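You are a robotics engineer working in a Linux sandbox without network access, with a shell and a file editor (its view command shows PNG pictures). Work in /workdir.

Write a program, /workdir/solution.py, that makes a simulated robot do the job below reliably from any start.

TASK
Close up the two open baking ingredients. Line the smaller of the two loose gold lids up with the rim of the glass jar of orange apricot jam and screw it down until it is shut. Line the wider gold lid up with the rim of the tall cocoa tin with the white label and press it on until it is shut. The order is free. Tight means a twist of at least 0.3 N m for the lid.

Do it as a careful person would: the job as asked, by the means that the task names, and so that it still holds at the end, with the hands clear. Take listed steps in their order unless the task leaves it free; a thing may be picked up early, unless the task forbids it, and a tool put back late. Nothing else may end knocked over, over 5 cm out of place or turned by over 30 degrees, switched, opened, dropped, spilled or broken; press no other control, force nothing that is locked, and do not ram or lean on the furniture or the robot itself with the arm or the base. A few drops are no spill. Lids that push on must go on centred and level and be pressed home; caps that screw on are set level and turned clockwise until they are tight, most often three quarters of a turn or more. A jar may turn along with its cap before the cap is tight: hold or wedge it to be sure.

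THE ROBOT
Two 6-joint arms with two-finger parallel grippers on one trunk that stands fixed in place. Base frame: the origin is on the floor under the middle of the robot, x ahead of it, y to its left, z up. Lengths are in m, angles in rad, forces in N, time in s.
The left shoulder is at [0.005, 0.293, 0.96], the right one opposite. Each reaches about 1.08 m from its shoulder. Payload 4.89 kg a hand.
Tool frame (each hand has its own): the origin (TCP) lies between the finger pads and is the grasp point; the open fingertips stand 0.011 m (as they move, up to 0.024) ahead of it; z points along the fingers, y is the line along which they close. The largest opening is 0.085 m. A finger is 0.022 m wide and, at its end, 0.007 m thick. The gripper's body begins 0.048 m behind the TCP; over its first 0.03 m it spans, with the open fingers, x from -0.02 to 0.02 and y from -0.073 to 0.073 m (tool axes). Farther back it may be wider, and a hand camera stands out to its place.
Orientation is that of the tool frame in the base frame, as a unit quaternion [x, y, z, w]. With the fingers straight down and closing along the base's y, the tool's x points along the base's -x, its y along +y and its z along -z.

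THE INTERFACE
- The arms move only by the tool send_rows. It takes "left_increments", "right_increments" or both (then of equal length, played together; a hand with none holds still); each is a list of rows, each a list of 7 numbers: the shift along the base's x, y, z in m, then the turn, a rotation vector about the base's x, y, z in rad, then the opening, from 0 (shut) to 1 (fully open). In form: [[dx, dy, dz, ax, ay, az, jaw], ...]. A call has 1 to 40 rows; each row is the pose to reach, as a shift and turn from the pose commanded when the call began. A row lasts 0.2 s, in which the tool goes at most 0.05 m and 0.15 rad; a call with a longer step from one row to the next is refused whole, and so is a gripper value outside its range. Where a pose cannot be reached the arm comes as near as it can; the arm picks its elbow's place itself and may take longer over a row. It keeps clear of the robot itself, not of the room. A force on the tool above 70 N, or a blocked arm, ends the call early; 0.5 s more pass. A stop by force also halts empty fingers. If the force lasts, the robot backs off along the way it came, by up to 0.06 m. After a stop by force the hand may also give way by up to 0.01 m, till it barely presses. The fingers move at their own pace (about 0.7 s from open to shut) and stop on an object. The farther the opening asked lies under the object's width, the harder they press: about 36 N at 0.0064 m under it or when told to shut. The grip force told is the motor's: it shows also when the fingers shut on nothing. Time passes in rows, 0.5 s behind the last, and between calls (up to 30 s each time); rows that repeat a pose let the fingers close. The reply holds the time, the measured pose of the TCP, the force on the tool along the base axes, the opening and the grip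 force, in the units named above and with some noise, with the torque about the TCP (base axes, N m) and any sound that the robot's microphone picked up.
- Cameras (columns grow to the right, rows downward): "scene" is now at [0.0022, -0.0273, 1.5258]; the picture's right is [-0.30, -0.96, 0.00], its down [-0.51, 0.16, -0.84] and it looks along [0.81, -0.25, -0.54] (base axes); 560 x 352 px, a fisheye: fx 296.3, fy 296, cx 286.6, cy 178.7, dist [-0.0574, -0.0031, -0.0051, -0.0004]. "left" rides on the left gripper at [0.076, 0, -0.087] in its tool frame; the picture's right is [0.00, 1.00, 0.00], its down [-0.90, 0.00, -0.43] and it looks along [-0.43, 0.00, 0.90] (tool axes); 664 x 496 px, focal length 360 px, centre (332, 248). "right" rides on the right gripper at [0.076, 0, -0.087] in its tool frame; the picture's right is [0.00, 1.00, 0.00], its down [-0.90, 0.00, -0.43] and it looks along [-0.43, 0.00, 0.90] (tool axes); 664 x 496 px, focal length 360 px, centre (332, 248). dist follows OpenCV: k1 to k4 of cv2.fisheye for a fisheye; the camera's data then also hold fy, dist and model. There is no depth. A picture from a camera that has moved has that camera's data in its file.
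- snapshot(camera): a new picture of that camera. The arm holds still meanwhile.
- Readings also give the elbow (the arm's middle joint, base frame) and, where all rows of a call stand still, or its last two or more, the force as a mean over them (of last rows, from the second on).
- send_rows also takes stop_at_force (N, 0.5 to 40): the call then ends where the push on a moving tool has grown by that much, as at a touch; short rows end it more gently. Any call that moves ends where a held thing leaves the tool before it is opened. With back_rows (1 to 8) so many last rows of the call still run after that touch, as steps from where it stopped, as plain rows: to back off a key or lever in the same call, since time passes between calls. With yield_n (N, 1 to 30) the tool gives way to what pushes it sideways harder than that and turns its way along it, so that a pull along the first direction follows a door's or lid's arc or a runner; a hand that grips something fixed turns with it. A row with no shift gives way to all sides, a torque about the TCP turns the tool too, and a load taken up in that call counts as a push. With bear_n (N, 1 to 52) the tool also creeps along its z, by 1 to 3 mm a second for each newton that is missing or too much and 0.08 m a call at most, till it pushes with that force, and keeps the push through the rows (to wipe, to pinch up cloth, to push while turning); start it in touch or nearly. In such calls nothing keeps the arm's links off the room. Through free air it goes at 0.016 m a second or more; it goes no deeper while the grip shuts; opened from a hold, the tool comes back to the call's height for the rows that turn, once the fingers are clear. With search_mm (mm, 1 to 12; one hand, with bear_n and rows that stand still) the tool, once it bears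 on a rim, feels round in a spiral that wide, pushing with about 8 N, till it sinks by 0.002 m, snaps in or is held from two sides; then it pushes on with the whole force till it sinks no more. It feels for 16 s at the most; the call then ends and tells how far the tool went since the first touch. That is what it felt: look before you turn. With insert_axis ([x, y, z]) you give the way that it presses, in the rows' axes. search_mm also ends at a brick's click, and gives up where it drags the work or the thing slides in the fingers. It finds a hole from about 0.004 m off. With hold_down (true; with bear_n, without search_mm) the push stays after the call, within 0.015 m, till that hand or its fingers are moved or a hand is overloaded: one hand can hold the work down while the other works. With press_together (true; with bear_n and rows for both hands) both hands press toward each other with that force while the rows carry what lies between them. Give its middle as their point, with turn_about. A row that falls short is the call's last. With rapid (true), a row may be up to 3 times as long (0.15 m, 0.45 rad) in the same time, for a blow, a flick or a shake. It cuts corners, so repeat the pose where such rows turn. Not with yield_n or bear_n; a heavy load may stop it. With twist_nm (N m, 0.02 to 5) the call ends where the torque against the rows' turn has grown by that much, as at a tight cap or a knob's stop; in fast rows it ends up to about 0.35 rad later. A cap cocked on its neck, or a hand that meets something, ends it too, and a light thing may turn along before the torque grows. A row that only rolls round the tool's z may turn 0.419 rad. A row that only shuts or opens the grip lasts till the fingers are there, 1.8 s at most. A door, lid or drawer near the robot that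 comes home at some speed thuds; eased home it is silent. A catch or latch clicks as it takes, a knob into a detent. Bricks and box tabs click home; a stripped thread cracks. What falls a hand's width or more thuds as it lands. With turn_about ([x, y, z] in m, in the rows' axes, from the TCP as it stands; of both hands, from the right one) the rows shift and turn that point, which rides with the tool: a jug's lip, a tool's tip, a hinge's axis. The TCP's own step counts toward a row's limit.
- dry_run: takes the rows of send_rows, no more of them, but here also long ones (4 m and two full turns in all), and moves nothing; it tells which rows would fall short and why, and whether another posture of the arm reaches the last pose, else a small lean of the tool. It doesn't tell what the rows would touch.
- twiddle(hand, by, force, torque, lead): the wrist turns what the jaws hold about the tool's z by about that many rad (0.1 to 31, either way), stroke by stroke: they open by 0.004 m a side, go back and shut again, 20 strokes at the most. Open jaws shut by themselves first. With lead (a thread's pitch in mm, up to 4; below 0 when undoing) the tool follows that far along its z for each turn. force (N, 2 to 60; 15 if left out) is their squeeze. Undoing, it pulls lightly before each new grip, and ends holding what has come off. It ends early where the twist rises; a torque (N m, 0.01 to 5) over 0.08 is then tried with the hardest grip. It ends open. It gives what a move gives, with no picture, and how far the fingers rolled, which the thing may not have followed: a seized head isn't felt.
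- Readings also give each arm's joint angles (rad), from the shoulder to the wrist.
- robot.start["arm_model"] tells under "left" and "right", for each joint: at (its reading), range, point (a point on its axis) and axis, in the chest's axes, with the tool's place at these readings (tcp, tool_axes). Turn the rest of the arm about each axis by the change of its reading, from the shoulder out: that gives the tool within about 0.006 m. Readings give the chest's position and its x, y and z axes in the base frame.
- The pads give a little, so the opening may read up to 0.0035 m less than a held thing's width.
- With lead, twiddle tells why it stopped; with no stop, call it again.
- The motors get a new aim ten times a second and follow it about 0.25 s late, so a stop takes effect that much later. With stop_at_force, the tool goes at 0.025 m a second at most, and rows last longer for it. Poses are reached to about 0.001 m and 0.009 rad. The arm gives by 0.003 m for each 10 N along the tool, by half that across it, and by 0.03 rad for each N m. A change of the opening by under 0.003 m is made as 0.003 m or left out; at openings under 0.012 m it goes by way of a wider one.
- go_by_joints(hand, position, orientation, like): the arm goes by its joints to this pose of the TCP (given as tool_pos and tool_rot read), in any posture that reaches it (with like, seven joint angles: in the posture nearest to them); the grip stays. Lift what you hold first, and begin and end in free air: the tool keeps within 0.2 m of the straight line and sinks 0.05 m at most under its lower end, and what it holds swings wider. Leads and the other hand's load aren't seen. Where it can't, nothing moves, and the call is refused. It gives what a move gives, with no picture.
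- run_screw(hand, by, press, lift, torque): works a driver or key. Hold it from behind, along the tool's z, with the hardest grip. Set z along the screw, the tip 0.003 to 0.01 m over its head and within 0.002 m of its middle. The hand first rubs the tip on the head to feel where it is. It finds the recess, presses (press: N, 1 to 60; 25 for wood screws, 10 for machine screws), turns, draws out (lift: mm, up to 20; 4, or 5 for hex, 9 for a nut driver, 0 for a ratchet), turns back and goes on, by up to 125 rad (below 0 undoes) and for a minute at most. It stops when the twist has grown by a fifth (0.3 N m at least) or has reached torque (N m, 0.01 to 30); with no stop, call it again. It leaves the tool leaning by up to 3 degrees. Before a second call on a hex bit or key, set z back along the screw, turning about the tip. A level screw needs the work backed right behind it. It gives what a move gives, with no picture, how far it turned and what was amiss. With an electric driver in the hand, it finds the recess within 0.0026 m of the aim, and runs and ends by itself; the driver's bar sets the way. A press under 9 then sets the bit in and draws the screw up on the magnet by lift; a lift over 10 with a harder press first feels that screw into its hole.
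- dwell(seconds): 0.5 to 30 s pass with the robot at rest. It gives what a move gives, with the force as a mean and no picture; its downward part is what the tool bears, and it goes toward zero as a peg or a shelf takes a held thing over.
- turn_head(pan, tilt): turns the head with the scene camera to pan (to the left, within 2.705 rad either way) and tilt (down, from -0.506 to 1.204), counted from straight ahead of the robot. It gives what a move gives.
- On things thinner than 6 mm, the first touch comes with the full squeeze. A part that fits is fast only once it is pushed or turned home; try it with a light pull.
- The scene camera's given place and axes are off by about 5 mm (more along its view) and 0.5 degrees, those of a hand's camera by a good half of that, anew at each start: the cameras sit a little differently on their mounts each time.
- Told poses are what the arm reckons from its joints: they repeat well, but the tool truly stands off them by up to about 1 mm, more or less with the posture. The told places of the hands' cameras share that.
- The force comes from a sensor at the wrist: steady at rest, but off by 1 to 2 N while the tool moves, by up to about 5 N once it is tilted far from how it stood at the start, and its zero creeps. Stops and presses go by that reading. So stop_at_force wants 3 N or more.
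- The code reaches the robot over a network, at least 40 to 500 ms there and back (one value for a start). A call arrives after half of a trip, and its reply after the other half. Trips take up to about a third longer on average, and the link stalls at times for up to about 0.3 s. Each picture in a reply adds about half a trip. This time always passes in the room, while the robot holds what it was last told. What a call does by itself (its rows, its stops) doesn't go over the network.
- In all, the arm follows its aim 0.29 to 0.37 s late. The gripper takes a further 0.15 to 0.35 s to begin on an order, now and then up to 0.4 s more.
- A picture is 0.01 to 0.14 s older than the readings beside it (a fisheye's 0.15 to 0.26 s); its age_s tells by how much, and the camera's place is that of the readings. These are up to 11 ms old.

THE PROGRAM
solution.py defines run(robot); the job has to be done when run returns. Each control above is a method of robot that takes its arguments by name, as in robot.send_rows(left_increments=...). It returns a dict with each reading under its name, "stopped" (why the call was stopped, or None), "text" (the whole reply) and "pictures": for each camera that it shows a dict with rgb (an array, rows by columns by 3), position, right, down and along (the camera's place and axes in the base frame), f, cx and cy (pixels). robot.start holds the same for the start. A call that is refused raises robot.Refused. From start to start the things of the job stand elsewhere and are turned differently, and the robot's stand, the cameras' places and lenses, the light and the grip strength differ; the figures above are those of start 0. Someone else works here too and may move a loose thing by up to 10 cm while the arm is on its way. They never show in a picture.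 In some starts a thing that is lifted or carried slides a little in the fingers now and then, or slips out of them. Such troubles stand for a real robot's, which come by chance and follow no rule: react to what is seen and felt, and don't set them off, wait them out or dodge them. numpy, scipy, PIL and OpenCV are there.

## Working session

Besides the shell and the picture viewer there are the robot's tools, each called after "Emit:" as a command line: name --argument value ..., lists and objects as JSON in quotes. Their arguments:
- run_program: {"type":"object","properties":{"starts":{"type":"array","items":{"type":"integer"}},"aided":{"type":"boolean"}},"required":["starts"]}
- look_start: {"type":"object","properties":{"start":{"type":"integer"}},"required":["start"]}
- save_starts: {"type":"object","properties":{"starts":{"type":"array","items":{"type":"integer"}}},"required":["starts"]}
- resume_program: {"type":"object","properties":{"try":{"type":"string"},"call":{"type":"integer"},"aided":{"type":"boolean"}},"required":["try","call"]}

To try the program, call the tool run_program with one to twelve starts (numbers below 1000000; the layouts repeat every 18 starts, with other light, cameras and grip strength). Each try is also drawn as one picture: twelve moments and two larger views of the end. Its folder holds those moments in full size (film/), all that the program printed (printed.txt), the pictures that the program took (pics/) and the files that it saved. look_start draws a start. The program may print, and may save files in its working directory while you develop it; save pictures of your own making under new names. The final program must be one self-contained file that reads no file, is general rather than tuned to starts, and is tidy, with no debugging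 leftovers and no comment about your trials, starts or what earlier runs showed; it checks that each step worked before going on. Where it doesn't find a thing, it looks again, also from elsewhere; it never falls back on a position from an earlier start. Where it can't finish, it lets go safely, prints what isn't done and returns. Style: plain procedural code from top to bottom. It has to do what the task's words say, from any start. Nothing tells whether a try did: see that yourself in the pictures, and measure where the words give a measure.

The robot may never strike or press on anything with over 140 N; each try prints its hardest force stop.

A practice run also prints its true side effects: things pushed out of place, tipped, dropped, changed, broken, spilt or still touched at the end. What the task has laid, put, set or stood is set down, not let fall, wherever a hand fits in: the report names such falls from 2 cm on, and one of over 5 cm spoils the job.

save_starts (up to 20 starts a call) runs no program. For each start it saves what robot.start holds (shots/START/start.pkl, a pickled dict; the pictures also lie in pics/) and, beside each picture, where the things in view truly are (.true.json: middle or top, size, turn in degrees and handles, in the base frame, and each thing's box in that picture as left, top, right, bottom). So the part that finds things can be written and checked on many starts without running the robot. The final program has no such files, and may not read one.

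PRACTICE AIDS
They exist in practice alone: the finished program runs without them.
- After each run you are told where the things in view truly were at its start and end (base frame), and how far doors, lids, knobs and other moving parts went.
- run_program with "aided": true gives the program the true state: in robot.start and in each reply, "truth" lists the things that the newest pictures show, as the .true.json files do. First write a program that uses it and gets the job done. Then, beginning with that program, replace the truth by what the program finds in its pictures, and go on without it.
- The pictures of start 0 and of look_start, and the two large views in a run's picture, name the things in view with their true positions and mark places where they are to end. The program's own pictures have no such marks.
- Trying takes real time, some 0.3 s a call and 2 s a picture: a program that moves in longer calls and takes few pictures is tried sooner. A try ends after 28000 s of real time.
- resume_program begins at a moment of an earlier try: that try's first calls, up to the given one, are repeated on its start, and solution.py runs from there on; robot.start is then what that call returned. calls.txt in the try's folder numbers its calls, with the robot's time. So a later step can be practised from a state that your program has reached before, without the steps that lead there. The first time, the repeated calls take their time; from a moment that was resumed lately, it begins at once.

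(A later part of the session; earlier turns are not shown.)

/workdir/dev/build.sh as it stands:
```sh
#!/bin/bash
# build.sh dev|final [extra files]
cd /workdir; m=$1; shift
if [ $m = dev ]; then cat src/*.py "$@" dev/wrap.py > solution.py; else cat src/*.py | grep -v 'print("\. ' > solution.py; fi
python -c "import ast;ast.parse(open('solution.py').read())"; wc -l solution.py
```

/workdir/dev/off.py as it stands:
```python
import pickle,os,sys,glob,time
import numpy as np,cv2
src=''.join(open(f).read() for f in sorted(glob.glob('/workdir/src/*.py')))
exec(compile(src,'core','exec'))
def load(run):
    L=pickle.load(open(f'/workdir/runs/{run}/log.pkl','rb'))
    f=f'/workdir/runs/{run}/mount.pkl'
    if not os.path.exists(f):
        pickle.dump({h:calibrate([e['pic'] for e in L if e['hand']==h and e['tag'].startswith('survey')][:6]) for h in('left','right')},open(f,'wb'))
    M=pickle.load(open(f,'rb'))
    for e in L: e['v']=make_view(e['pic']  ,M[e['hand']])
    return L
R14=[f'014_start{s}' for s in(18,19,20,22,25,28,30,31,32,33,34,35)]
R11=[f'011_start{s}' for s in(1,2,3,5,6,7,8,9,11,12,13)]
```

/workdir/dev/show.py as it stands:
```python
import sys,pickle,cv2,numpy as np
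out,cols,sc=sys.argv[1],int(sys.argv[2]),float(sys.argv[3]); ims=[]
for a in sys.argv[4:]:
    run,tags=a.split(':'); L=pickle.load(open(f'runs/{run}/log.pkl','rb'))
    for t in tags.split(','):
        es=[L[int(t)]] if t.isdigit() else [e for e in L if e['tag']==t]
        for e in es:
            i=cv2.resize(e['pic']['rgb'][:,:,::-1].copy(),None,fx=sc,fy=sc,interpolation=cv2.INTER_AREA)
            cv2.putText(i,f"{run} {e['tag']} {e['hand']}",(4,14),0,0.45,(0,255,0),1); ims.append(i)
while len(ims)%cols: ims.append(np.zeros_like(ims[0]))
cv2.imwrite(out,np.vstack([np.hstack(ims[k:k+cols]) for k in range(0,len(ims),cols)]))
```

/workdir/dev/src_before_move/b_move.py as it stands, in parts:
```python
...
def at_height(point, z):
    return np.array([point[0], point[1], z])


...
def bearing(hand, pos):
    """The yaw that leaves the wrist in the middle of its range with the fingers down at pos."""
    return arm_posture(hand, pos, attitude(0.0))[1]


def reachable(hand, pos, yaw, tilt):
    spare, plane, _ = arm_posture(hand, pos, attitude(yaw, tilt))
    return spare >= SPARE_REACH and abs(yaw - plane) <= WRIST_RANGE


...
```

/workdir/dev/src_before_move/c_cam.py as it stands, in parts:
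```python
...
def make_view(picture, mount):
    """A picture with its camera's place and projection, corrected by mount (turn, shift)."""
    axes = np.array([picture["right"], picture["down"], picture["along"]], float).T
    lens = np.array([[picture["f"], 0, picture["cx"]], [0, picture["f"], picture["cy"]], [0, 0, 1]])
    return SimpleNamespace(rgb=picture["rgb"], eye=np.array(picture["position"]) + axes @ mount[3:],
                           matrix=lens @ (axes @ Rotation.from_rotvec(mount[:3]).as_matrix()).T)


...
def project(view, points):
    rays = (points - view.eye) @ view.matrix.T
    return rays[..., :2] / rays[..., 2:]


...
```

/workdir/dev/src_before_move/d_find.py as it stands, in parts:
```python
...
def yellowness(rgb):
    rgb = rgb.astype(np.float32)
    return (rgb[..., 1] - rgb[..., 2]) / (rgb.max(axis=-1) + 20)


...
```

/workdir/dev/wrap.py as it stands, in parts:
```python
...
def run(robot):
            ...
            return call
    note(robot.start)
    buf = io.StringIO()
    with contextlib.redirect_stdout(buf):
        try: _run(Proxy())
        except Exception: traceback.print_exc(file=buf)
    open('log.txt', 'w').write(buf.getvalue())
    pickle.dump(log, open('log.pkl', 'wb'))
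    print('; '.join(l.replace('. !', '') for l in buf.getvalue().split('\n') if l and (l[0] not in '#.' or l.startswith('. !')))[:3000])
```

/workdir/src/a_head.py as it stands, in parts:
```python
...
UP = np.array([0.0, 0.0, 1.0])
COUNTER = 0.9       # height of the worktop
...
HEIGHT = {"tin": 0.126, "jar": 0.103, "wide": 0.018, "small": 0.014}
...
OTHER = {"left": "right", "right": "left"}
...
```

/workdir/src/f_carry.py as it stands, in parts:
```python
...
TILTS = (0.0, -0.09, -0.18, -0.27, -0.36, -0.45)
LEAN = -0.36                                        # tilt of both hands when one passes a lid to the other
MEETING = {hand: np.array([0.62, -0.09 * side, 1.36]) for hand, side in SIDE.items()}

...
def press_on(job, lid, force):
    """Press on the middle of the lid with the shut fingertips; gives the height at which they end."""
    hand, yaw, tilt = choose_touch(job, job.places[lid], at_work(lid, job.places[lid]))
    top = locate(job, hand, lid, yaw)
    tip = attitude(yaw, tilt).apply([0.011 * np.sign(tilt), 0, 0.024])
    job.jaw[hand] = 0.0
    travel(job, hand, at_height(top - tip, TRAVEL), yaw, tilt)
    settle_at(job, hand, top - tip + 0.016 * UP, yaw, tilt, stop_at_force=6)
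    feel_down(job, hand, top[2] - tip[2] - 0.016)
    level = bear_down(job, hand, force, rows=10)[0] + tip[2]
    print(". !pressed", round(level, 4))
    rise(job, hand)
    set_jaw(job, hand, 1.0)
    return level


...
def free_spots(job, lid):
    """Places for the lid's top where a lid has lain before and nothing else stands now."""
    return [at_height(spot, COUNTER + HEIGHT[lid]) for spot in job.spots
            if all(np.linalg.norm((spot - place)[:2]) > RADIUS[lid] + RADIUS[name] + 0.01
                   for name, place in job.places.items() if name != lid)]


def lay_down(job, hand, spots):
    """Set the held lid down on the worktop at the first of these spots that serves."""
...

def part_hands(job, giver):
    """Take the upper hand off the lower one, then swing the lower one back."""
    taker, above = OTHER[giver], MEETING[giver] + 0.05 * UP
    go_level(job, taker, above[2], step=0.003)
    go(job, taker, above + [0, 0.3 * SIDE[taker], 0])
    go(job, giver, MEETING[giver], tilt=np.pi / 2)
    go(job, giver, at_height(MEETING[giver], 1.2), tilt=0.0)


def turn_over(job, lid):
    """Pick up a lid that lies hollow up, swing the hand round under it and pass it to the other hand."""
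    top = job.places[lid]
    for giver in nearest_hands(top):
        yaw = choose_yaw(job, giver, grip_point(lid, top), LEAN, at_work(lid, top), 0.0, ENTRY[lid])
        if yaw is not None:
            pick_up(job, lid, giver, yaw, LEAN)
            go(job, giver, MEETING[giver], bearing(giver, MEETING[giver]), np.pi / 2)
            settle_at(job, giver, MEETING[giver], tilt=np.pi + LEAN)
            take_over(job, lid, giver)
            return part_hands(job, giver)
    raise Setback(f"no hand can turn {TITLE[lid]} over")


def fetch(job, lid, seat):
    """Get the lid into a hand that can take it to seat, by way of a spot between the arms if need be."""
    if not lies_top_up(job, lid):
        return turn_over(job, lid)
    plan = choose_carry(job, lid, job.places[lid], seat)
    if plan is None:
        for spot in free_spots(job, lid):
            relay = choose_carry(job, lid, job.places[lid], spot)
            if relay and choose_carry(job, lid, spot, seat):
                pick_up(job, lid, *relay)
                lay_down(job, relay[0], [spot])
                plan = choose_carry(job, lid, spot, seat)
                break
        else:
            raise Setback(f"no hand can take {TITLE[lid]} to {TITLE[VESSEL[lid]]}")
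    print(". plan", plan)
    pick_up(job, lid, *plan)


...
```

View /workdir/dev/m.png

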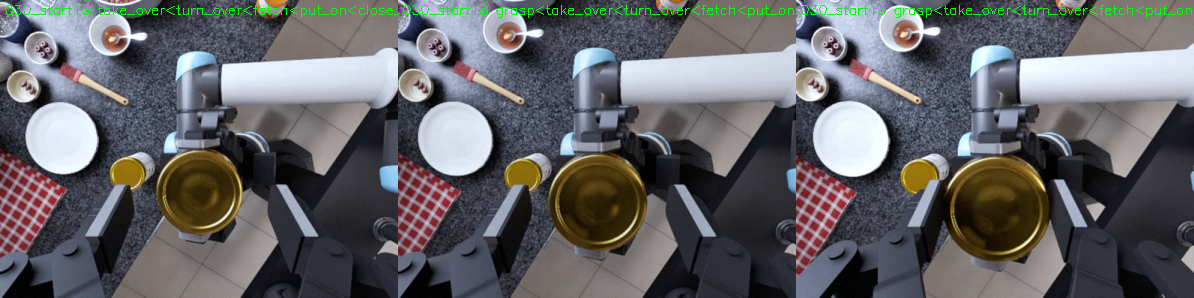

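```bash
cd /workdir; sed -i 's/-0.09 \* side, 1.36\])/-0.09 * side, 1.35])/; s/MEETING\[giver\] + 0.05 \* UP/MEETING[giver] + 0.065 * UP/' src/f_carry.py; dev/build.sh dev
```

```text
1126 solution.py
```

Emit:
resume_program --try "020_start2" --call 46

```text
start 2: the program ran to its end; ended at 666 s after 234 calls; force stops 0; side effects: none; picture: runs/031_start2/film.png
truly, at the start (base frame, m): apricot jam jar middle [0.641, -0.208, 0.951], turned -17.0 degrees; cocoa tin middle [0.73, -0.03, 0.963], turned -90.0 degrees; lid middle [0.63, 0.08, 0.909], turned -90.0 degrees; lid middle [0.62, -0.09, 0.907], turned -90.0 degrees; side plate middle [0.858, 0.229, 0.916], turned -70.0 degrees; side plate middle [0.858, 0.23, 0.91], turned -90.0 degrees
truly, at the end (base frame, m): apricot jam jar middle [0.641, -0.208, 0.951], turned -17.0 degrees; cocoa tin middle [0.731, -0.027, 0.963], turned -87.0 degrees; lid middle [0.641, -0.208, 1.0], turned -24.0 degrees; lid middle [0.731, -0.027, 1.02], turned 85.0 degrees; teaspoon middle [0.842, -0.102, 0.94], turned 30.0 degrees
truly, parts that move: top drawer slides from 0 (shut) to 475 (open) mm: 0 at the start, 0 to 0 on the way, 0 at the end; left middle cupboard door turns from 0 (shut) to 108 (open) degrees: 0 at the start, 0 to 0 on the way, 0 at the end
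pressed 0.9027; grasp 4 0.0848 -0.5; grip [ 1.3  0.3 -0. ] -0.36; grasp 10 0.0851 -0.3; grip [ 1.1  0.7 -0.2] -0.36; slid [-3.6  0.9  1. ] 0.2; setback: the wide lid has slid too far in the fingers; setback: there is no room to lay the wide lid down; setback: there is no room to lay the wide lid down; setback: there is no room to lay the wide lid down; seated 2 4.5 [-1.9  0.8]; pressed 1.0281; the cocoa tin is shut: its lid's top is 2.1 mm above the rim; pressed 0.9135; grasp 5 0.0611 0.3; grip [ 0.  -0.3  5.5] 0.0; seated 0 -0.8 [-0.2 -0.2]; hold -25; the jam jar is shut: its lid turned 275 degrees and bore 0.52 N m
```

```bash
cd /workdir; grep -E "take_over|part_hands|check_grip|seat_lid|^\. (lid|caught|mouth)|setback|close_tin<att" runs/031_start2/log.txt | grep -v -E "press_on|pick_up" | sed -e 's/, /,/g' -e 's/stop_at_force/sf/' -e 's/go<//' | sed -n 8,62p | cut -c1-150; ks=$(grep -E "pic[0-9]+ (grasp<take|check_grip)" runs/031_start2/log.txt | sed -e 's/.*pic\([0-9]*\).*/\1/' | head -6 | paste -sd,); python dev/show.py dev/m.png 3 0.6 031_start2:$ks
```

```text
#54 pic16 take_over<turn_over<fetch<put_
. lid wide [ 1.6  0.2 -1. ] 1.62 [0.92 0.94 0.48 0.  ]
#55 t257.5 settle_at<grasp<take_over<turn_over<f l sf=6 p[0.6193,0.0912,1.3872] F[-0.1,-0.4,0.5] M[0.07,0.01,0.02] w0.0851/0.0 
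#56 pic17 grasp<take_over<turn_over<fetc
. lid wide [0.3 0.1 0. ] 1.63 [0.94 0.96 0.46 0.  ]
#57 t259.1 settle_at<grasp<take_over<turn_over<f l  p[0.6056,0.112,1.388] F[0.2,-0.1,-0.2] M[0.02,0.01,0.01] w0.0851/0.1 
#58 t262.4 go_level<feel_down<grasp<take_over<tu l sf=5 p[0.606,0.1117,1.3675] F[0.4,-0.7,-0.5] M[0.06,0.04,0.01] w0.0851/0.0 
#59 t266.0 grasp<take_over<turn_over<fetch<put_o l sf=5 p[0.6191,0.0911,1.3675] F[0.6,1.2,-0.7] M[-0.12,0.0,0.0] w0.0851/0.1 
#60 t267.8 set_jaw<grasp<take_over<turn_over<fetch< l  p[0.6191,0.0913,1.3678] F[0.5,0.7,-0.2] M[-0.03,-0.11,0.06] w0.0851/41.9 
#61 pic18 grasp<take_over<turn_over<fetc
. lid wide [-5.7  0.6  0. ] 1.48 [0.84 0.92 0.38 0.  ]
#62 t269.6 set_jaw<take_over<turn_over<fetch<put_on r  p[0.6195,0.0902,1.3498] F[0.9,3.1,1.7] M[0.53,0.07,-0.02] w0.0851/0.1 
#63 t273.9 go_level<part_hands<turn_over<fetch<p l  p[0.6189,0.0912,1.4144] F[0.4,-0.5,-0.7] M[0.05,0.04,-0.01] w0.0848/42.0 
#64 t276.7 part_hands<turn_over<fetch<put_on<clo l  p[0.62,0.3895,1.4146] F[0.6,-0.9,-1.0] M[0.07,0.03,-0.02] w0.0845/41.3 
#65 t279.9 part_hands<turn_over<fetch<put_on<clo r  p[0.6198,0.09,1.3499] F[-1.8,0.9,0.5] M[0.12,0.08,-0.26] w0.0851/0.0 ['the right forearm leant on 
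#66 t283.8 part_hands<turn_over<fetch<put_on<clo r  p[0.6203,0.0898,1.2002] F[0.1,0.4,0.3] M[-0.06,0.0,0.01] w0.0851/0.3 
. mouth tin [0.5 1.1 0. ] 0.62
#70 pic20 check_grip<put_on<close_tin<at
. lid wide [-2.2  0.1  0. ] 1.4 [0.88 0.86 0.31 0.  ]
. lid wide [-4.7  0.2  1.2] 1.6 [0.85 0.95 0.5  0.01]
setback: the wide lid has slid too far in the fingers
setback: there is no room to lay the wide lid down
setback: there is no room to lay the wide lid down
setback: there is no room to lay the wide lid down
. mouth tin [ 1.4 -0.6  0. ] 0.61
#103 pic34 check_grip<put_on<close_tin<at
. lid wide [ 1.7 -1.2  0. ] 1.23 [0.81 0.73 0.32 0.  ]
. lid wide [ 1.8 -1.   1. ] 1.33 [0.79 0.91 0.21 0.  ]
#104 t367.2 settle_at<travel<seat_lid<put_on<clos l  p[0.7322,-0.0229,1.0805] F[0.4,-0.3,-0.7] M[0.07,0.02,0.02] w0.0838/41.8 
#105 t369.3 settle_at<seat_lid<put_on<close_tin<a l sf=6 p[0.7321,-0.0228,1.0534] F[0.9,0.2,0.1] M[-0.05,0.11,0.02] w0.0838/42.0 
#106 t371.1 go_level<feel_down<seat_lid<put_on<cl l sf=4 p[0.7323,-0.023,1.0494] F[0.9,0.5,0.9] M[-0.1,0.12,0.01] w0.0838/41.8 ['stopped in row 5 (lef
#107 t372.9 bear_down<seat_lid<put_on<close_tin<atte l bear_n=7 p[0.7322,-0.023,1.0483] F[0.9,1.0,5.4] M[-0.2,0.21,0.0] w0.0838/41.8 
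#108 t374.2 go_level<ease_off<bear_down<seat_lid< l  p[0.7323,-0.023,1.0485] F[1.0,0.2,1.2] M[-0.06,0.16,0.04] w0.0838/41.7 
#109 pic35 check_grip<seat_lid<put_on<clo
. lid wide [ 2.1 -1.1  0. ] 1.32 [0.81 0.91 0.18 0.  ]
. lid wide [ 2.1 -1.2 -0.2] 1.33 [0.81 0.9  0.19 0.  ]
. caught 15.1 [ 0.1 -0.   0. ] [-14. -21.   0.]
#110 t376.0 go_level<seat_lid<put_on<close_tin<at l  p[0.7322,-0.023,1.0525] F[1.3,0.6,-1.1] M[-0.06,0.15,0.01] w0.0838/41.7 
#111 t377.5 settle_at<seat_lid<put_on<close_tin<a l sf=6 p[0.7311,-0.0234,1.053] F[0.7,0.1,-0.5] M[-0.01,0.07,0.01] w0.0838/41.5 
#112 t379.2 go_level<feel_down<seat_lid<put_on<cl l sf=4 p[0.7314,-0.0236,1.0483] F[0.9,0.3,0.5] M[-0.08,0.11,0.03] w0.0838/42.2 ['stopped in row 5 (l
#113 t381.1 bear_down<seat_lid<put_on<close_tin<atte l bear_n=7 p[0.7311,-0.0238,1.0467] F[1.3,1.2,5.5] M[-0.27,0.18,0.03] w0.0838/41.7 
#114 t382.3 go_level<ease_off<bear_down<seat_lid< l  p[0.7311,-0.0238,1.047] F[1.3,0.7,0.9] M[-0.09,0.13,0.04] w0.0838/41.9 
#115 pic36 check_grip<seat_lid<put_on<clo
. lid wide [ 0.7 -0.8  0. ] 1.25 [0.67 0.83 0.28 0.01]
. lid wide [ 2.7 -1.  -1.3] 1.36 [0.77 0.88 0.29 0.  ]
. caught 13.5 [-0.7 -0.9  0. ] [-16. -37.   0.]
#116 t384.4 go_level<seat_lid<put_on<close_tin<at l  p[0.7311,-0.0237,1.0527] F[0.4,0.5,-0.8] M[-0.04,0.0,-0.01] w0.0838/42.0 
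#117 t386.2 settle_at<seat_lid<put_on<close_tin<a l sf=6 p[0.7319,-0.025,1.0531] F[0.6,0.8,-0.8] M[-0.08,0.05,-0.01] w0.0838/41.7 
#118 t388.0 go_level<feel_down<seat_lid<put_on<cl l sf=4 p[0.7318,-0.0249,1.0472] F[1.4,0.7,0.9] M[-0.15,0.17,0.03] w0.0838/41.7 ['stopped in row 6 (l
#119 t389.9 bear_down<seat_lid<put_on<close_tin<atte l bear_n=7 p[0.732,-0.0251,1.0377] F[1.6,0.2,0.5] M[-0.11,0.09,0.03] w0.0838/42.1 
#120 t391.1 go_level<ease_off<bear_down<seat_lid< l  p[0.732,-0.0251,1.0376] F[1.8,0.5,0.2] M[-0.12,0.09,0.02] w0.0838/41.1 
#121 pic37 check_grip<seat_lid<put_on<clo
. lid wide [ 1.  -0.8  0. ] 1.33 [0.72 0.88 0.29 0.  ]
. lid wide [ 2.2 -1.4 -0.4] 1.38 [0.8  0.93 0.22 0.  ]
#122 t394.2 go_level<feel_down<close_tin<attempt< l sf=30 p[0.732,-0.0251,1.0327] F[0.7,2.0,12.6] M[-0.17,0.15,0.04] w0.0838/42.1 
```

View /workdir/dev/m.png

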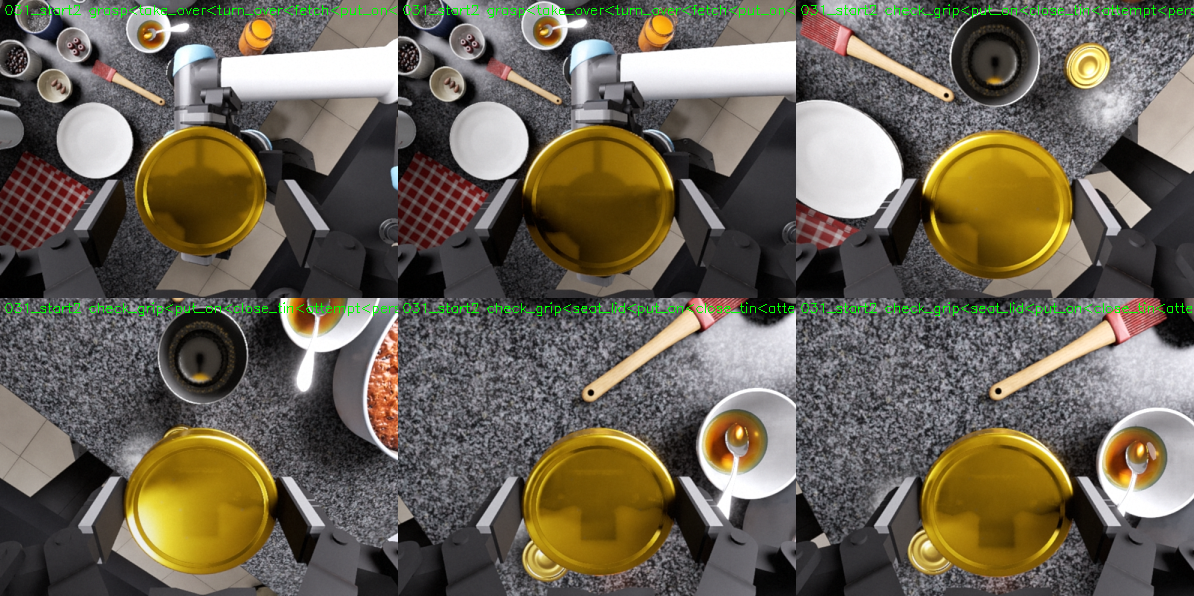

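```bash
cd /workdir; grep -h "leant" runs/*/log.txt | cut -c1-330; grep -l "leant" runs/*/log.txt; grep -E "^#(49|5[0-3]) " runs/031_start2/log.txt | cut -c1-260
```

```text
#65 t279.9 go<part_hands<turn_over<fetch<put_on<clo r  p[0.6198, 0.09, 1.3499] F[-1.8, 0.9, 0.5] M[0.12, 0.08, -0.26] w0.0851/0.0 ['the right forearm leant on something, up to 9 N']
runs/031_start2/log.txt
#49 t237.9 go<go_level<rise<pick_up<turn_over<fetch r  p[0.7196, -0.1594, 1.0798] F[0.2, 0.8, 0.2] M[-0.1, 0.02, 0.04] w0.0848/41.3 
#50 t243.7 go<turn_over<fetch<put_on<close_tin<atte r  p[0.6197, 0.0902, 1.3495] F[-1.7, 0.6, 0.8] M[0.1, 0.12, -0.21] w0.0848/42.0 
#51 t247.0 go<settle_at<turn_over<fetch<put_on<clos r  p[0.6196, 0.0904, 1.3499] F[0.7, 3.0, 1.4] M[0.51, 0.09, 0.0] w0.0848/41.4 
#52 t252.2 go<take_over<turn_over<fetch<put_on<clos l  p[0.6203, 0.3896, 1.4076] F[-0.4, 0.2, -1.0] M[-0.06, -0.11, 0.02] w0.0851/0.1 
#53 t255.1 go<settle_at<take_over<turn_over<fetch<p l  p[0.6205, 0.091, 1.4076] F[0.7, 0.5, -0.8] M[-0.09, 0.07, -0.04] w0.0851/0.1 
```

```bash
cd /workdir; cat > dev/t31.py <<'P'
exec(open('/workdir/dev/off.py').read())
A,B='left','right'
for lean in (-0.36,-0.45):
  for z in (1.37,1.385,1.40):
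    out=[]
    for dy in (0,-0.15,-0.3):
      best=None
      for x in np.arange(0.68,0.45,-0.005):
        for y in np.arange(-0.25,0.05,0.01):
            M=np.array([x,y,z]); ya=bearing(A,M)+dy; yb=ya-np.pi/2
            if reachable(A,M,ya,np.pi+lean) and reachable(B,M+0.065*UP,yb,lean): best=(dy,round(float(x),3),round(float(y),2)); break
        if best: break
      out.append(best)
    print(lean,z,out)
P
python dev/t31.py
```

```text
-0.36 1.37 [(0, 0.615, -0.14), (-0.15, 0.62, -0.14), (-0.3, 0.63, -0.13)]
-0.36 1.385 [(0, 0.595, -0.16), (-0.15, 0.605, -0.15), (-0.3, 0.61, -0.14)]
-0.36 1.4 [(0, 0.58, -0.17), (-0.15, 0.585, -0.16), (-0.3, 0.59, -0.16)]
-0.45 1.37 [(0, 0.65, -0.14), (-0.15, 0.66, -0.13), (-0.3, 0.665, -0.12)]
-0.45 1.385 [(0, 0.635, -0.15), (-0.15, 0.64, -0.15), (-0.3, 0.65, -0.14)]
-0.45 1.4 [(0, 0.615, -0.17), (-0.15, 0.625, -0.16), (-0.3, 0.635, -0.15)]
```

```bash
cd /workdir; python - <<'P'
p='src/f_carry.py'; s=open(p).read()
s=s.replace('LEAN = -0.36 ','LEAN = -0.45 ').replace('[0.62, -0.09 * side, 1.35]','[0.62, -0.15 * side, 1.39]')
s=s.replace('''    """Pick up a lid that lies hollow up, swing the hand round under it and pass it to the other hand."""''',
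'''    """Pick up a lid that lies hollow up, swing the hand under it, and have the other hand lay it down top up."""''')
s=s.replace('''            return part_hands(job, giver)
''','''            part_hands(job, giver)
            return lay_down(job, OTHER[giver], free_spots(job, lid))
''')
s=s.replace('''        return turn_over(job, lid)
''','''        turn_over(job, lid)
''')
s=s.replace('''    """Places for the lid's top where a lid has lain before and nothing else stands now."""
    return [at_height(spot, COUNTER + HEIGHT[lid]) for spot in job.spots
''','''    """Places for the lid's top, at or beside where a lid has lain before, where nothing else stands now."""
    spots = [spot + [0, shift, 0] for shift in (0.0, 0.04, -0.04, 0.08, -0.08) for spot in job.spots]
    return [at_height(spot, COUNTER + HEIGHT[lid]) for spot in spots
''')
open(p,'w').write(s)
P
cat > dev/x_flip.py <<'P'


_fetch = fetch
FLIPPED = set()
def fetch(job, lid, seat):
    if lid not in FLIPPED:
        FLIPPED.add(lid)
        turn_over(job, lid)
    _fetch(job, lid, seat)
P
sed -i "s/or l.startswith('. !')))\[:3000\])/or l.startswith('. !') or 'leant' in l))[:3000])/" dev/wrap.py; dev/build.sh dev dev/x_flip.py
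```

```text
1137 solution.py
```

Emit:
run_program --starts '[0,2,7,13,51,10]'

```text
start 0: the program ran to its end; ended at 1018 s after 394 calls; force stops 0; side effects: none; picture: runs/032_start0/film.png
truly, at the start (base frame, m): apricot jam jar middle [0.775, -0.369, 0.951], turned 165.0 degrees; cocoa tin middle [0.78, 0.02, 0.963], turned -90.0 degrees; lid middle [0.68, 0.13, 0.909], turned -90.0 degrees; lid middle [0.67, -0.04, 0.907], turned -90.0 degrees
truly, at the end (base frame, m): apricot jam jar middle [0.775, -0.368, 0.951], turned 164.0 degrees; cocoa tin middle [0.78, 0.02, 0.963], turned -90.0 degrees; lid middle [0.78, 0.02, 1.02], turned -175.0 degrees; lid middle [0.775, -0.368, 1.0], turned 124.0 degrees
truly, parts that move: top drawer slides from 0 (shut) to 475 (open) mm: 0 at the start, 0 to 0 on the way, 0 at the end; second drawer slides from 0 (shut) to 475 (open) mm: 0 at the start, 0 to 0 on the way, 0 at the end; left middle cupboard door turns from 0 (shut) to 108 (open) degrees: 0 at the start, 0 to 0 on the way, 0 at the end
grasp 11 0.084 -0.8; grip [1.  1.7 0.2] -0.45; grasp 9 0.084 -0.9; grip [1.4 0.7 0.8] -0.45; pressed 0.9029; grasp 11 0.0852 -1.5; grip [1.6 1.2 0.5] -0.45; setback: the fingers do not get around the wide lid; pressed 0.9029; grasp 11 0.084 -0.6; grip [0.8 1.2 0.1] -0.45; grasp 9 0.084 0.7; grip [-0.4  0.3 -0.5] -0.45; grasp 12 0.0852 -0.5; grip [ 0.2  0.5 -3.9] 0.0; seated 0 -0.7 [-0.4  0.5]; pressed 1.0283; the cocoa tin is shut: its lid's top is 2.3 mm above the rim; grasp 1 0.0608 -0.2; grip [-4.2  0.7  8.1] -0.45; grasp 13 0.0605 -0.3; grip [-3.8  1.3  8.5] -0.45; pressed 0.903; grasp 11 0.0605 0.5; grip [-4.2  1.6  7.7] -0.45; grasp 9 0.0612 -0.4; grip [-3.6  0.4  9. ]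 -0.45; grasp 18 0.0612 0.6; grip [-0.6  1.1  5.4] 0.0; seated 0 -1.2 [ 0.1 -0.3]; hold -30; the jam jar is shut: its lid turned 262 degrees and bore 0.51 N m

start 2: the program ran to its end; ended at 875 s after 333 calls; force stops 0; side effects: none; picture: runs/032_start2/film.png
truly, at the start (base frame, m): apricot jam jar middle [0.641, -0.208, 0.951], turned -17.0 degrees; cocoa tin middle [0.73, -0.03, 0.963], turned -90.0 degrees; lid middle [0.63, 0.08, 0.909], turned -90.0 degrees; lid middle [0.62, -0.09, 0.907], turned -90.0 degrees; side plate middle [0.858, 0.229, 0.916], turned -70.0 degrees; side plate middle [0.858, 0.23, 0.91], turned -90.0 degrees
truly, at the end (base frame, m): apricot jam jar middle [0.641, -0.207, 0.951], turned -18.0 degrees; cocoa tin middle [0.73, -0.03, 0.963], turned -90.0 degrees; lid middle [0.641, -0.207, 1.0], turned 117.0 degrees; lid middle [0.73, -0.03, 1.02], turned -97.0 degrees
truly, parts that move: top drawer slides from 0 (shut) to 475 (open) mm: 0 at the start, 0 to 0 on the way, 0 at the end; second drawer slides from 0 (shut) to 475 (open) mm: 0 at the start, 0 to 0 on the way, 0 at the end; left middle cupboard door turns from 0 (shut) to 108 (open) degrees: 0 at the start, 0 to 0 on the way, 0 at the end
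grasp 12 0.0838 -0.2; grip [0.1 0.5 0.2] -0.45; grasp 9 0.0838 -0.4; grip [0.5 0.8 0.4] -0.45; pressed 0.903; grasp 12 0.0845 -0.0; grip [-0.1  0.4 -0. ] -0.45; grasp 9 0.0851 -0.3; grip [ 0.5 -0.1 -0. ] -0.45; grasp 17 0.0851 -0.4; grip [ 0.3  0.6 -3.9] 0.0; seated 1 -0.9 [-0.2  0.3]; pressed 1.0282; the cocoa tin is shut: its lid's top is 2.2 mm above the rim; grasp 21 0.0611 0.1; grip [-4.1  0.8  8.2] -0.45; grasp 13 0.0608 -0.3; grip [-4.2  0.6  8.4] -0.45; pressed 0.9028; grasp 12 0.0602 -0.2; grip [-3.3  0.6  8.8] -0.45; grasp 9 0.0621 -0.4; grip [-3.6 -0.   8.7] -0.45; grasp 17 0.0605 0.4; grip [-0.1  0.4  5.5] 0.0; slid [0.2 0.7 2.7] 0.34; seated 0 -0.5 [-0.1 -0.3]; hold -25; the jam jar is shut: its lid turned 280 degrees and bore 0.51 N m

start 7: the program ran to its end; ended at 907 s after 334 calls; force stops 0; side effects: none; picture: runs/032_start7/film.png
truly, at the start (base frame, m): apricot jam jar middle [0.631, -0.337, 0.951], turned 178.0 degrees; cocoa tin middle [0.83, -0.03, 0.963], turned -90.0 degrees; lid middle [0.72, -0.09, 0.907], turned -90.0 degrees
truly, at the end (base frame, m): apricot jam jar middle [0.63, -0.338, 0.951], turned 177.0 degrees; cocoa tin middle [0.83, -0.03, 0.963], turned -90.0 degrees; lid middle [0.63, -0.338, 1.0], turned 120.0 degrees; lid middle [0.83, -0.03, 1.02], turned -85.0 degrees
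truly, parts that move: top drawer slides from 0 (shut) to 475 (open) mm: 0 at the start, 0 to 0 on the way, 0 at the end; second drawer slides from 0 (shut) to 475 (open) mm: 0 at the start, 0 to 0 on the way, 0 at the end; left middle cupboard door turns from 0 (shut) to 108 (open) degrees: 0 at the start, 0 to 0 on the way, 0 at the end; right middle cupboard door turns from 0 (shut) to 108 (open) degrees: 0 at the start, 0 to 0 on the way, 0 at the end
grasp 8 0.0848 -0.2; grip [ 0.3 -0.5  0.3] -0.45; grasp 9 0.0845 -0.6; grip [ 0.5 -0.4  0.3] -0.45; pressed 0.9038; grasp 8 0.0851 -9.0; grasp 20 0.0848 -0.1; grip [ 0.2 -0.9 -0.1] -0.45; grasp 9 0.0848 -0.1; grip [ 0.2 -0.6 -0. ] -0.45; grasp 19 0.0848 -0.7; grip [ 1.1 -0.5 -2. ] -0.18; seated 0 -0.8 [ 0.4 -0.2]; pressed 1.0282; the cocoa tin is shut: its lid's top is 2.2 mm above the rim; grasp 2 0.0608 -0.1; grip [-3.9 -0.3  8. ] -0.45; grasp 13 0.0608 -0.1; grip [-4.  -0.2  8.3] -0.45; pressed 0.9039; grasp 8 0.0611 0.9; grip [-4.6 -0.6  7.9] -0.45; grasp 9 0.0605 0.0; grip [-3.5 -0.6  8.5] -0.45; grasp 19 0.0608 0.5; grip [-1.1 -0.3  5.8] -0.09; seated 0 -1.0 [0.4 0.2]; hold -25; the jam jar is shut: its lid turned 275 degrees and bore 0.48 N m

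start 13: the program ran to its end; ended at 3176 s after 1355 calls; force stops 0; side effects: jam/cap on the floor; cocoa/cap is still touched; picture: runs/032_start13/film.png
truly, at the start (base frame, m): apricot jam jar middle [0.663, -0.336, 0.951], turned 153.0 degrees; cocoa tin middle [0.733, 0.233, 0.963], turned -80.0 degrees
truly, at the end (base frame, m): apricot jam jar middle [0.663, -0.336, 0.951], turned 153.0 degrees; cocoa tin middle [0.733, 0.233, 0.963], turned -80.0 degrees
truly, parts that move: top drawer slides from 0 (shut) to 475 (open) mm: 0 at the start, 0 to 0 on the way, 0 at the end; second drawer slides from 0 (shut) to 475 (open) mm: 0 at the start, 0 to 0 on the way, 0 at the end; left middle cupboard door turns from 0 (shut) to 108 (open) degrees: 0 at the start, 0 to 0 on the way, 0 at the end
grasp 13 0.0844 -0.2; grip [ 0.3  0.8 -0.3] -0.45; grasp 9 0.0844 -0.2; grip [0.6 0.9 0.4] -0.45; setback: the wide lid slipped out of the fingers; setback: cannot find the wide lid; setback: cannot find the wide lid; setback: cannot find the wide lid; setback: cannot find the wide lid; setback: cannot find the wide lid; setback: cannot find the wide lid; setback: cannot find the wide lid; setback: cannot find the wide lid; setback: cannot find the wide lid; setback: cannot find the wide lid; setback: cannot find the wide lid; not done: the cocoa tin is not shut; grasp 10 0.0607 -0.2; grip [-4.   0.1  8.3] -0.45; setback: the small lid slipped out of the fingers; pressed 0.9028; grasp 17 0.06 -0.2; grip [-4.   0.9  8.2] -0.45; grasp 9 0.0616 -0.6; grip [-3.7  0.3  8.5] -0.45; grasp 10 0.0612 0.7; grip [-0.6  0.1  5.7] 0.0; setback: the small lid slipped out of the fingers; pressed 0.9848; setback: the small lid has been moved;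 pressed 0.9841; setback: the small lid has been moved; pressed 0.9859; setback: the small lid has been moved; pressed 0.9861; setback: the small lid has been moved; pressed 0.985; setback: the small lid has been moved; pressed 0.9858; setback: the small lid has been moved; pressed 0.9858; setback: the small lid has been moved; pressed 0.9838; setback: the small lid has been moved; pressed 0.9843; grasp 9 0.0552 -2.0; grasp 20 0.054 1.4; setback: the small lid has been moved; pressed 0.9842; setback: the small lid has been moved; not done: the jam jar is not shut

start 51: the program ran to its end; ended at 889 s after 366 calls; force stops 0; side effects: none; picture: runs/032_start51/film.png
truly, at the start (base frame, m): apricot jam jar middle [0.703, -0.286, 0.951], turned -150.0 degrees; cocoa tin middle [0.743, -0.168, 0.963], turned -148.0 degrees; lid middle [0.68, 0.13, 0.909], turned -90.0 degrees; lid middle [0.67, -0.04, 0.907], turned -90.0 degrees
truly, at the end (base frame, m): apricot jam jar middle [0.704, -0.285, 0.951], turned -153.0 degrees; cocoa tin middle [0.743, -0.168, 0.963], turned -148.0 degrees; lid middle [0.704, -0.285, 1.0], turned 53.0 degrees; lid middle [0.743, -0.168, 1.02], turned -88.0 degrees
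truly, parts that move: top drawer slides from 0 (shut) to 475 (open) mm: 0 at the start, 0 to 0 on the way, 0 at the end; second drawer slides from 0 (shut) to 475 (open) mm: 0 at the start, 0 to 0 on the way, 0 at the end; left middle cupboard door turns from 0 (shut) to 108 (open) degrees: 0 at the start, 0 to 0 on the way, 0 at the end; right middle cupboard door turns from 0 (shut) to 108 (open) degrees: 0 at the start, 0 to 0 on the way, 0 at the end
grasp 12 0.084 0.4; grip [ 0.2 -0.4 -0.4] -0.45; setback: the fingers do not get around the wide lid; pressed 0.9176; grasp 13 0.084 0.1; grip [-0.   0.2 -4.1] 0.0; slid [ 0.8  0.1 -7.6] 0.57; seated 0 -0.4 [0.1 0.3]; pressed 1.0289; the cocoa tin is shut: its lid's top is 2.9 mm above the rim; grasp 12 0.0611 -0.0; grip [-3.7  0.9  8. ] -0.45; grasp 13 0.0608 0.9; grip [-4.7  0.2  7.9] -0.45; pressed 0.9025; grasp 13 0.0611 -0.5; grip [-3.7 -1.   8.6] -0.45; grasp 9 0.0616 0.0; grip [-4.1 -0.1  8.7] -0.45; grasp 13 0.0605 0.1; grip [0.1 0.4 5.6] 0.0; slid [ 0.7  0.6 12.9] 0.9; setback: the small lid has slid too far in the fingers; pressed 0.9137; grasp 13 0.06 0.5; grip [-0.6  0.2  5.5] 0.0; seated 0 -0.9 [-0.1  0.1]; hold 10; the jam jar is shut: its lid turned 261 degrees and bore 0.53 N m

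start 10: the program ran to its end; ended at 812 s after 317 calls; force stops 0; side effects: none; picture: runs/032_start10/film.png
truly, at the start (base frame, m): apricot jam jar middle [0.649, -0.259, 0.951], turned -12.0 degrees; cocoa tin middle [0.837, -0.158, 0.963], turned -113.0 degrees
truly, at the end (base frame, m): apricot jam jar middle [0.649, -0.257, 0.951], turned -12.0 degrees; cocoa tin middle [0.837, -0.158, 0.963], turned -113.0 degrees; lid middle [0.649, -0.257, 1.0], turned 56.0 degrees; lid middle [0.837, -0.158, 1.02], turned -88.0 degrees
truly, parts that move: top drawer slides from 0 (shut) to 475 (open) mm: 0 at the start, 0 to 0 on the way, 0 at the end; second drawer slides from 0 (shut) to 475 (open) mm: 0 at the start, 0 to 0 on the way, 0 at the end; left middle cupboard door turns from 0 (shut) to 108 (open) degrees: 0 at the start, 0 to 0 on the way, 0 at the end
grasp 13 0.0845 0.5; grip [-0.1 -0.1 -0.4] -0.45; grasp 9 0.0845 -0.1; grip [-0.1  0.3 -0.2] -0.45; pressed 0.9028; grasp 13 0.084 0.1; grip [-0.3  0.2 -0.3] -0.45; grasp 9 0.084 0.1; grip [0.5 0.2 0.1] -0.45; grasp 11 0.084 -0.2; grip [ 0.5 -0.  -2.4] -0.18; seated 0 -0.6 [0.1 0.2]; pressed 1.0277; the cocoa tin is shut: its lid's top is 1.7 mm above the rim; grasp 10 0.0608 0.1; grip [-3.8  1.4  8.2] -0.45; grasp 13 0.0608 0.1; grip [-4.2 -0.   8. ] -0.45; pressed 0.9028; grasp 13 0.0613 -0.1; grip [-3.7  0.1  8.1] -0.45; grasp 9 0.0605 0.1; grip [-4.3  0.2  8.2] -0.45; grasp 11 0.0605 -0.2; grip [-1.1 -0.1  7.1] -0.18; seated 0 -0.6 [ 0.3 -0.3]; hold -25; the jam jar is shut: its lid turned 271 degrees and bore 0.46 N m
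```

```bash
cd /workdir; f(){ sed -e 's/, /,/g' -e 's/stop_at_force/sf/' -e 's/go<//' -e 's/the held thing left the tool/LEFT/' | cut -c1-200; }; grep -B3 -A7 "slipped" runs/032_start13/log.txt | grep -v "survey" | f | head -48; echo; for r in 0 51; do grep -B5 "do not get around" runs/032_start$r/log.txt | f; done
```

```text
#55 t138.8 part_hands<turn_over<fetch<put_on<clo l  p[0.5919,-0.1295,1.1997] F[0.6,0.5,-0.2] M[-0.09,0.06,0.02] w0.0852/0.0 
#56 t143.1 settle_at<travel<park<lay_down<turn_o l  p[0.42,0.4001,1.2004] F[0.2,-0.3,0.4] M[0.05,0.01,0.01] w0.0852/0.1 
#57 t147.2 settle_at<travel<lay_down<turn_over<f r  p[0.7084,-0.0034,1.1461] F[0.3,0.4,2.3] M[-0.13,0.14,0.0] w0.0444/2.4 ['heard: thud','stopped in row 17 (right hand): LEFT']
setback: the wide lid slipped out of the fingers
#58 t148.6 set_jaw<get_clear<attempt<persist r  p[0.7084,-0.0035,1.1461] F[0.6,-0.1,2.5] M[-0.08,0.17,0.04] w0.0/28.1 ['heard: thud']
#59 t150.8 set_jaw<get_clear<attempt<persist r  p[0.7084,-0.0035,1.1461] F[0.5,-0.3,2.5] M[-0.06,0.15,0.04] w0.0852/0.0 
#60 t161.4 get_clear<attempt<persist r seconds=10 p[0.7084,-0.0035,1.1461] F[0.6,-0.4,2.3] M[-0.04,0.16,0.05] w0.0852/0.1 
--
. !grip [-4.   0.1  8.3] -0.45
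#802 t1890.5 go_level<rise<pick_up<turn_over<fetch r  p[0.7198,-0.041,1.0799] F[0.1,-0.1,0.2] M[0.0,0.03,-0.01] w0.0607/42.5 
#803 t1894.2 turn_over<fetch<put_on<close_jar<atte r  p[0.6723,0.0498,1.2272] F[1.4,-0.3,2.8] M[-0.11,0.24,0.07] w0.0/21.1 ['heard: thud','stopped in row 15 (right hand): LEFT']
setback: the small lid slipped out of the fingers
#804 t1895.7 set_jaw<get_clear<attempt<persist r  p[0.6722,0.05,1.2273] F[1.2,-0.4,2.9] M[-0.1,0.22,0.06] w0.0/34.6 
#805 t1898.0 set_jaw<get_clear<attempt<persist r  p[0.6722,0.05,1.2273] F[1.1,-0.1,2.7] M[-0.13,0.21,0.05] w0.0852/0.1 
#806 t1908.7 get_clear<attempt<persist r seconds=10 p[0.6722,0.05,1.2273] F[1.3,-0.4,2.6] M[-0.09,0.23,0.06] w0.0852/0.0 
--
. !grasp 10 0.0612 0.7
. !grip [-0.6  0.1  5.7] 0.0
#890 t2120.8 go_level<rise<pick_up<fetch<fetch<put r  p[0.7192,-0.0393,1.0795] F[0.9,-0.5,0.7] M[0.09,0.14,-0.02] w0.0232/1.6 ['heard: thud,thud','stopped in row 10 (right hand): LEFT']
setback: the small lid slipped out of the fingers
#891 t2122.2 set_jaw<get_clear<attempt<persist r  p[0.7191,-0.0392,1.0796] F[1.2,-0.2,0.2] M[0.06,0.18,-0.03] w0.0/34.5 
#892 t2124.6 set_jaw<get_clear<attempt<persist r  p[0.7191,-0.0392,1.0796] F[1.3,-0.4,0.6] M[0.08,0.19,-0.03] w0.0852/0.1 
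#893 t2135.3 get_clear<attempt<persist r seconds=10 p[0.7191,-0.0392,1.0796] F[1.4,-0.3,0.8] M[0.08,0.22,-0.03] w0.0852/0.0 

#97 pic24 grasp<take_over<turn_over<fetc
. lid wide [ 0.1 -0.5  0. ] 1.71 [0.96 0.98 0.51 0.  ]
#98 t262.7 settle_at<grasp<take_over<turn_over<f r  p[0.6084,-0.1722,1.4265] F[-0.3,0.6,-0.9] M[0.01,0.0,-0.02] w0.0852/0.1 
#99 t265.7 go_level<feel_down<grasp<take_over<tu r sf=5 p[0.6092,-0.1721,1.4071] F[0.8,1.0,0.1] M[-0.13,0.16,0.03] w0.0852/0.0 
#100 t268.7 grasp<take_over<turn_over<fetch<fetch r sf=5 p[0.6189,-0.1579,1.407] F[-0.1,2.1,-0.2] M[-0.2,0.06,-0.04] w0.0852/0.0 ['stopped in row 12 (right hand): the force on the tool changed by as m
setback: the fingers do not get around the wide lid
#45 pic16 grasp<take_over<turn_over<fetc
. lid wide [-0.4 -0.3  0. ] 1.28 [0.78 0.9  0.13 0.  ]
#46 t110.8 settle_at<grasp<take_over<turn_over<f r  p[0.6069,-0.1699,1.4208] F[0.0,1.3,-1.2] M[-0.09,-0.1,-0.05] w0.0851/0.1 
#47 t113.8 go_level<feel_down<grasp<take_over<tu r sf=5 p[0.6075,-0.1701,1.4007] F[0.4,1.4,-1.1] M[-0.13,-0.02,-0.03] w0.0851/0.1 
#48 t116.8 grasp<take_over<turn_over<fetch<put_o r sf=5 p[0.6172,-0.1559,1.4011] F[0.1,1.8,-0.6] M[-0.17,-0.02,-0.04] w0.0851/0.1 ['stopped in row 11 (right hand): the force on the tool changed by as 
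setback: the fingers do not get around the wide lid
```

View /workdir/runs/032_start13/film.png

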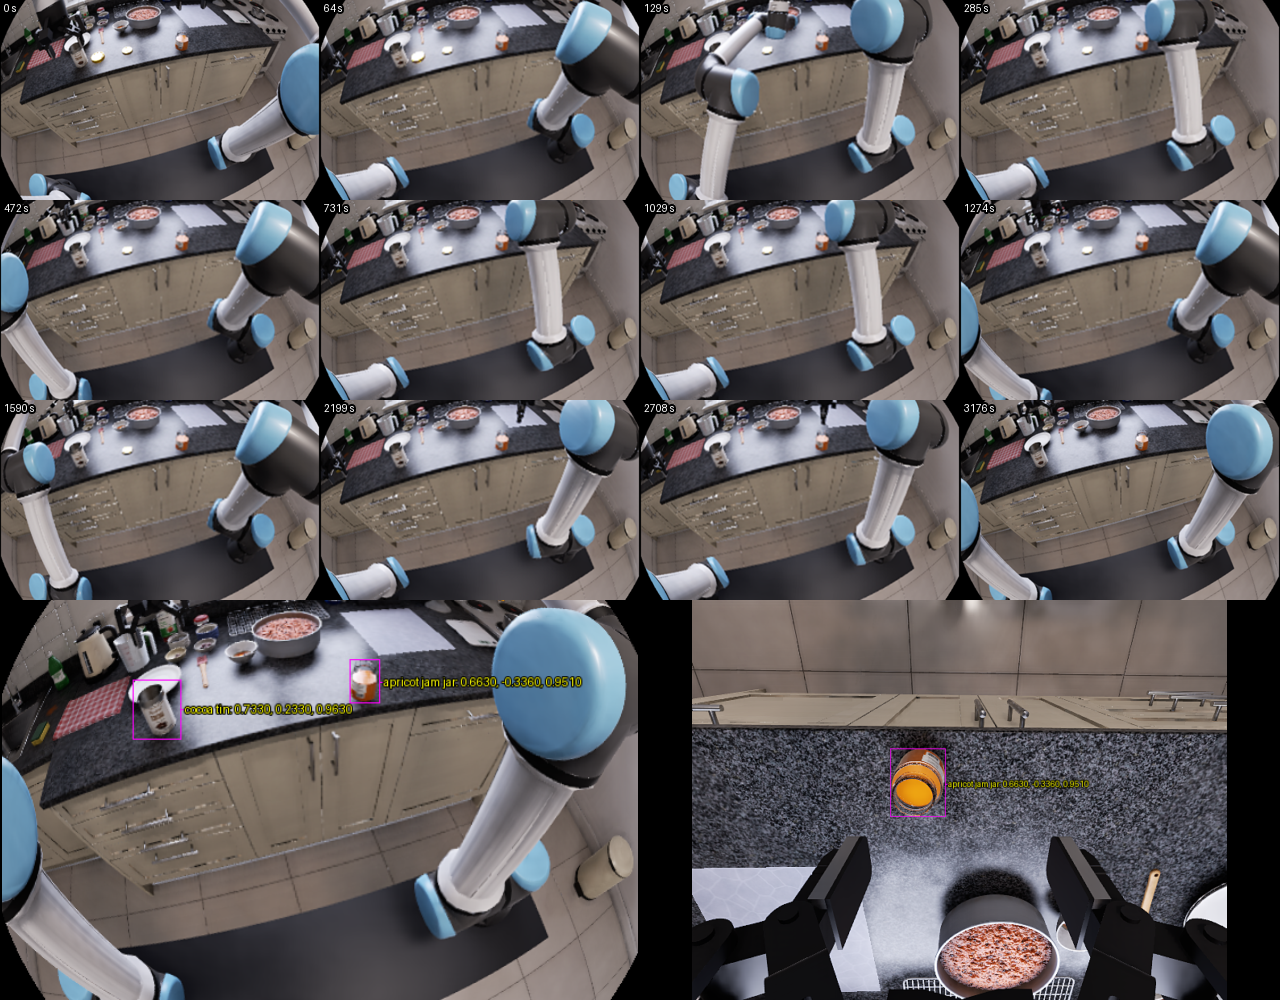

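```bash
cd /workdir; grep -E "find small|^\. lid small" runs/032_start13/log.txt | tail -8; cat > dev/t32.py <<'P'
exec(open('/workdir/dev/off.py').read())
res={}
for d in sorted(glob.glob('runs/02[1239]*')+glob.glob('runs/03*')):
    L=pickle.load(open(d+'/log.pkl','rb'))
    for k,e in enumerate(L):
        t=e['tag']
        if not t.startswith('look_down_on'): continue
        if d.endswith('032_start13') and k>330: continue
        kind='jam' if 'locate<put_on<close_jar' in t else None if 'locate<put_on' in t else 'lid'
        if not kind: continue
        v=make_view(e['pic'],np.zeros(6))
        c=project(v,(v.eye-0.2*UP)[None])[0].astype(int)
        if abs(c[0]-332)>30 or not 60<c[1]<150: continue
        p=v.rgb[c[1]-25:c[1]+25,c[0]-25:c[0]+25].reshape(-1,3).astype(float)
        m=yellowness(p)>0.18
        if m.mean()<0.2: continue
        p=p[m]; h=np.median((p[:,1]-p[:,2])/(p[:,0]-p[:,2]+1))
        res.setdefault(kind,[]).append((round(float(h),2),d[5:],k))
for k,v in res.items():
    v.sort(); print(k,len(v),v[:5],v[len(v)//2],v[-5:])
P
python dev/t32.py
```

```text
. find small 0.014 [ 0.661 -0.354] 0.4
. find small 0.107 [ 0.658 -0.336] 0.56
. find small 0.11199999999999999 [ 0.658 -0.336] 0.53
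. find small 0.11699999999999999 [ 0.657 -0.336] 0.47
. lid small [4.  1.3 0. ] 1.22 [0.44 0.83 0.36 0.  ]
. lid small [ 0.1 -0.2  0. ] 1.21 [0.49 0.81 0.38 0.  ]
. lid small [-0.1  0.2  0. ] 1.22 [0.53 0.82 0.34 0.  ]
. lid small [ 5.  -3.8  0. ] 1.22 [0.39 0.82 0.38 0.  ]Traceback (most recent call last):
  File "/workdir/dev/t32.py", line 4, in <module>
    L=pickle.load(open(d+'/log.pkl','rb'))
                  ~~~~^^^^^^^^^^^^^^^^^^^
FileNotFoundError: [Errno 2] No such file or directory: 'runs/023_start48/log.pkl'
```

```bash
cd /workdir; sed -i "s#    L=pickle.load(open(d+'/log.pkl','rb'))#    if not os.path.exists(d+'/log.pkl'): continue\n    L=pickle.load(open(d+'/log.pkl','rb'))#" dev/t32.py; python dev/t32.py
```

```text
lid 209 [(0.6, '032_start0', 63), (0.6, '032_start0', 64), (0.6, '032_start0', 77), (0.61, '032_start0', 84), (0.62, '022_start42', 31)] (0.7, '029_start51', 55) [(0.81, '022_start41', 12), (0.81, '022_start41', 13), (0.81, '022_start41', 21), (0.82, '032_start10', 26), (0.85, '032_start10', 32)]
jam 70 [(0.57, '022_start37', 34), (0.57, '022_start37', 35), (0.57, '032_start0', 80), (0.6, '021_start7', 36), (0.6, '032_start0', 81)] (0.66, '022_start46', 72) [(0.76, '022_start41', 38), (0.77, '022_start39', 34), (0.79, '022_start39', 35), (0.79, '022_start41', 37), (0.81, '021_start6', 38)]
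```

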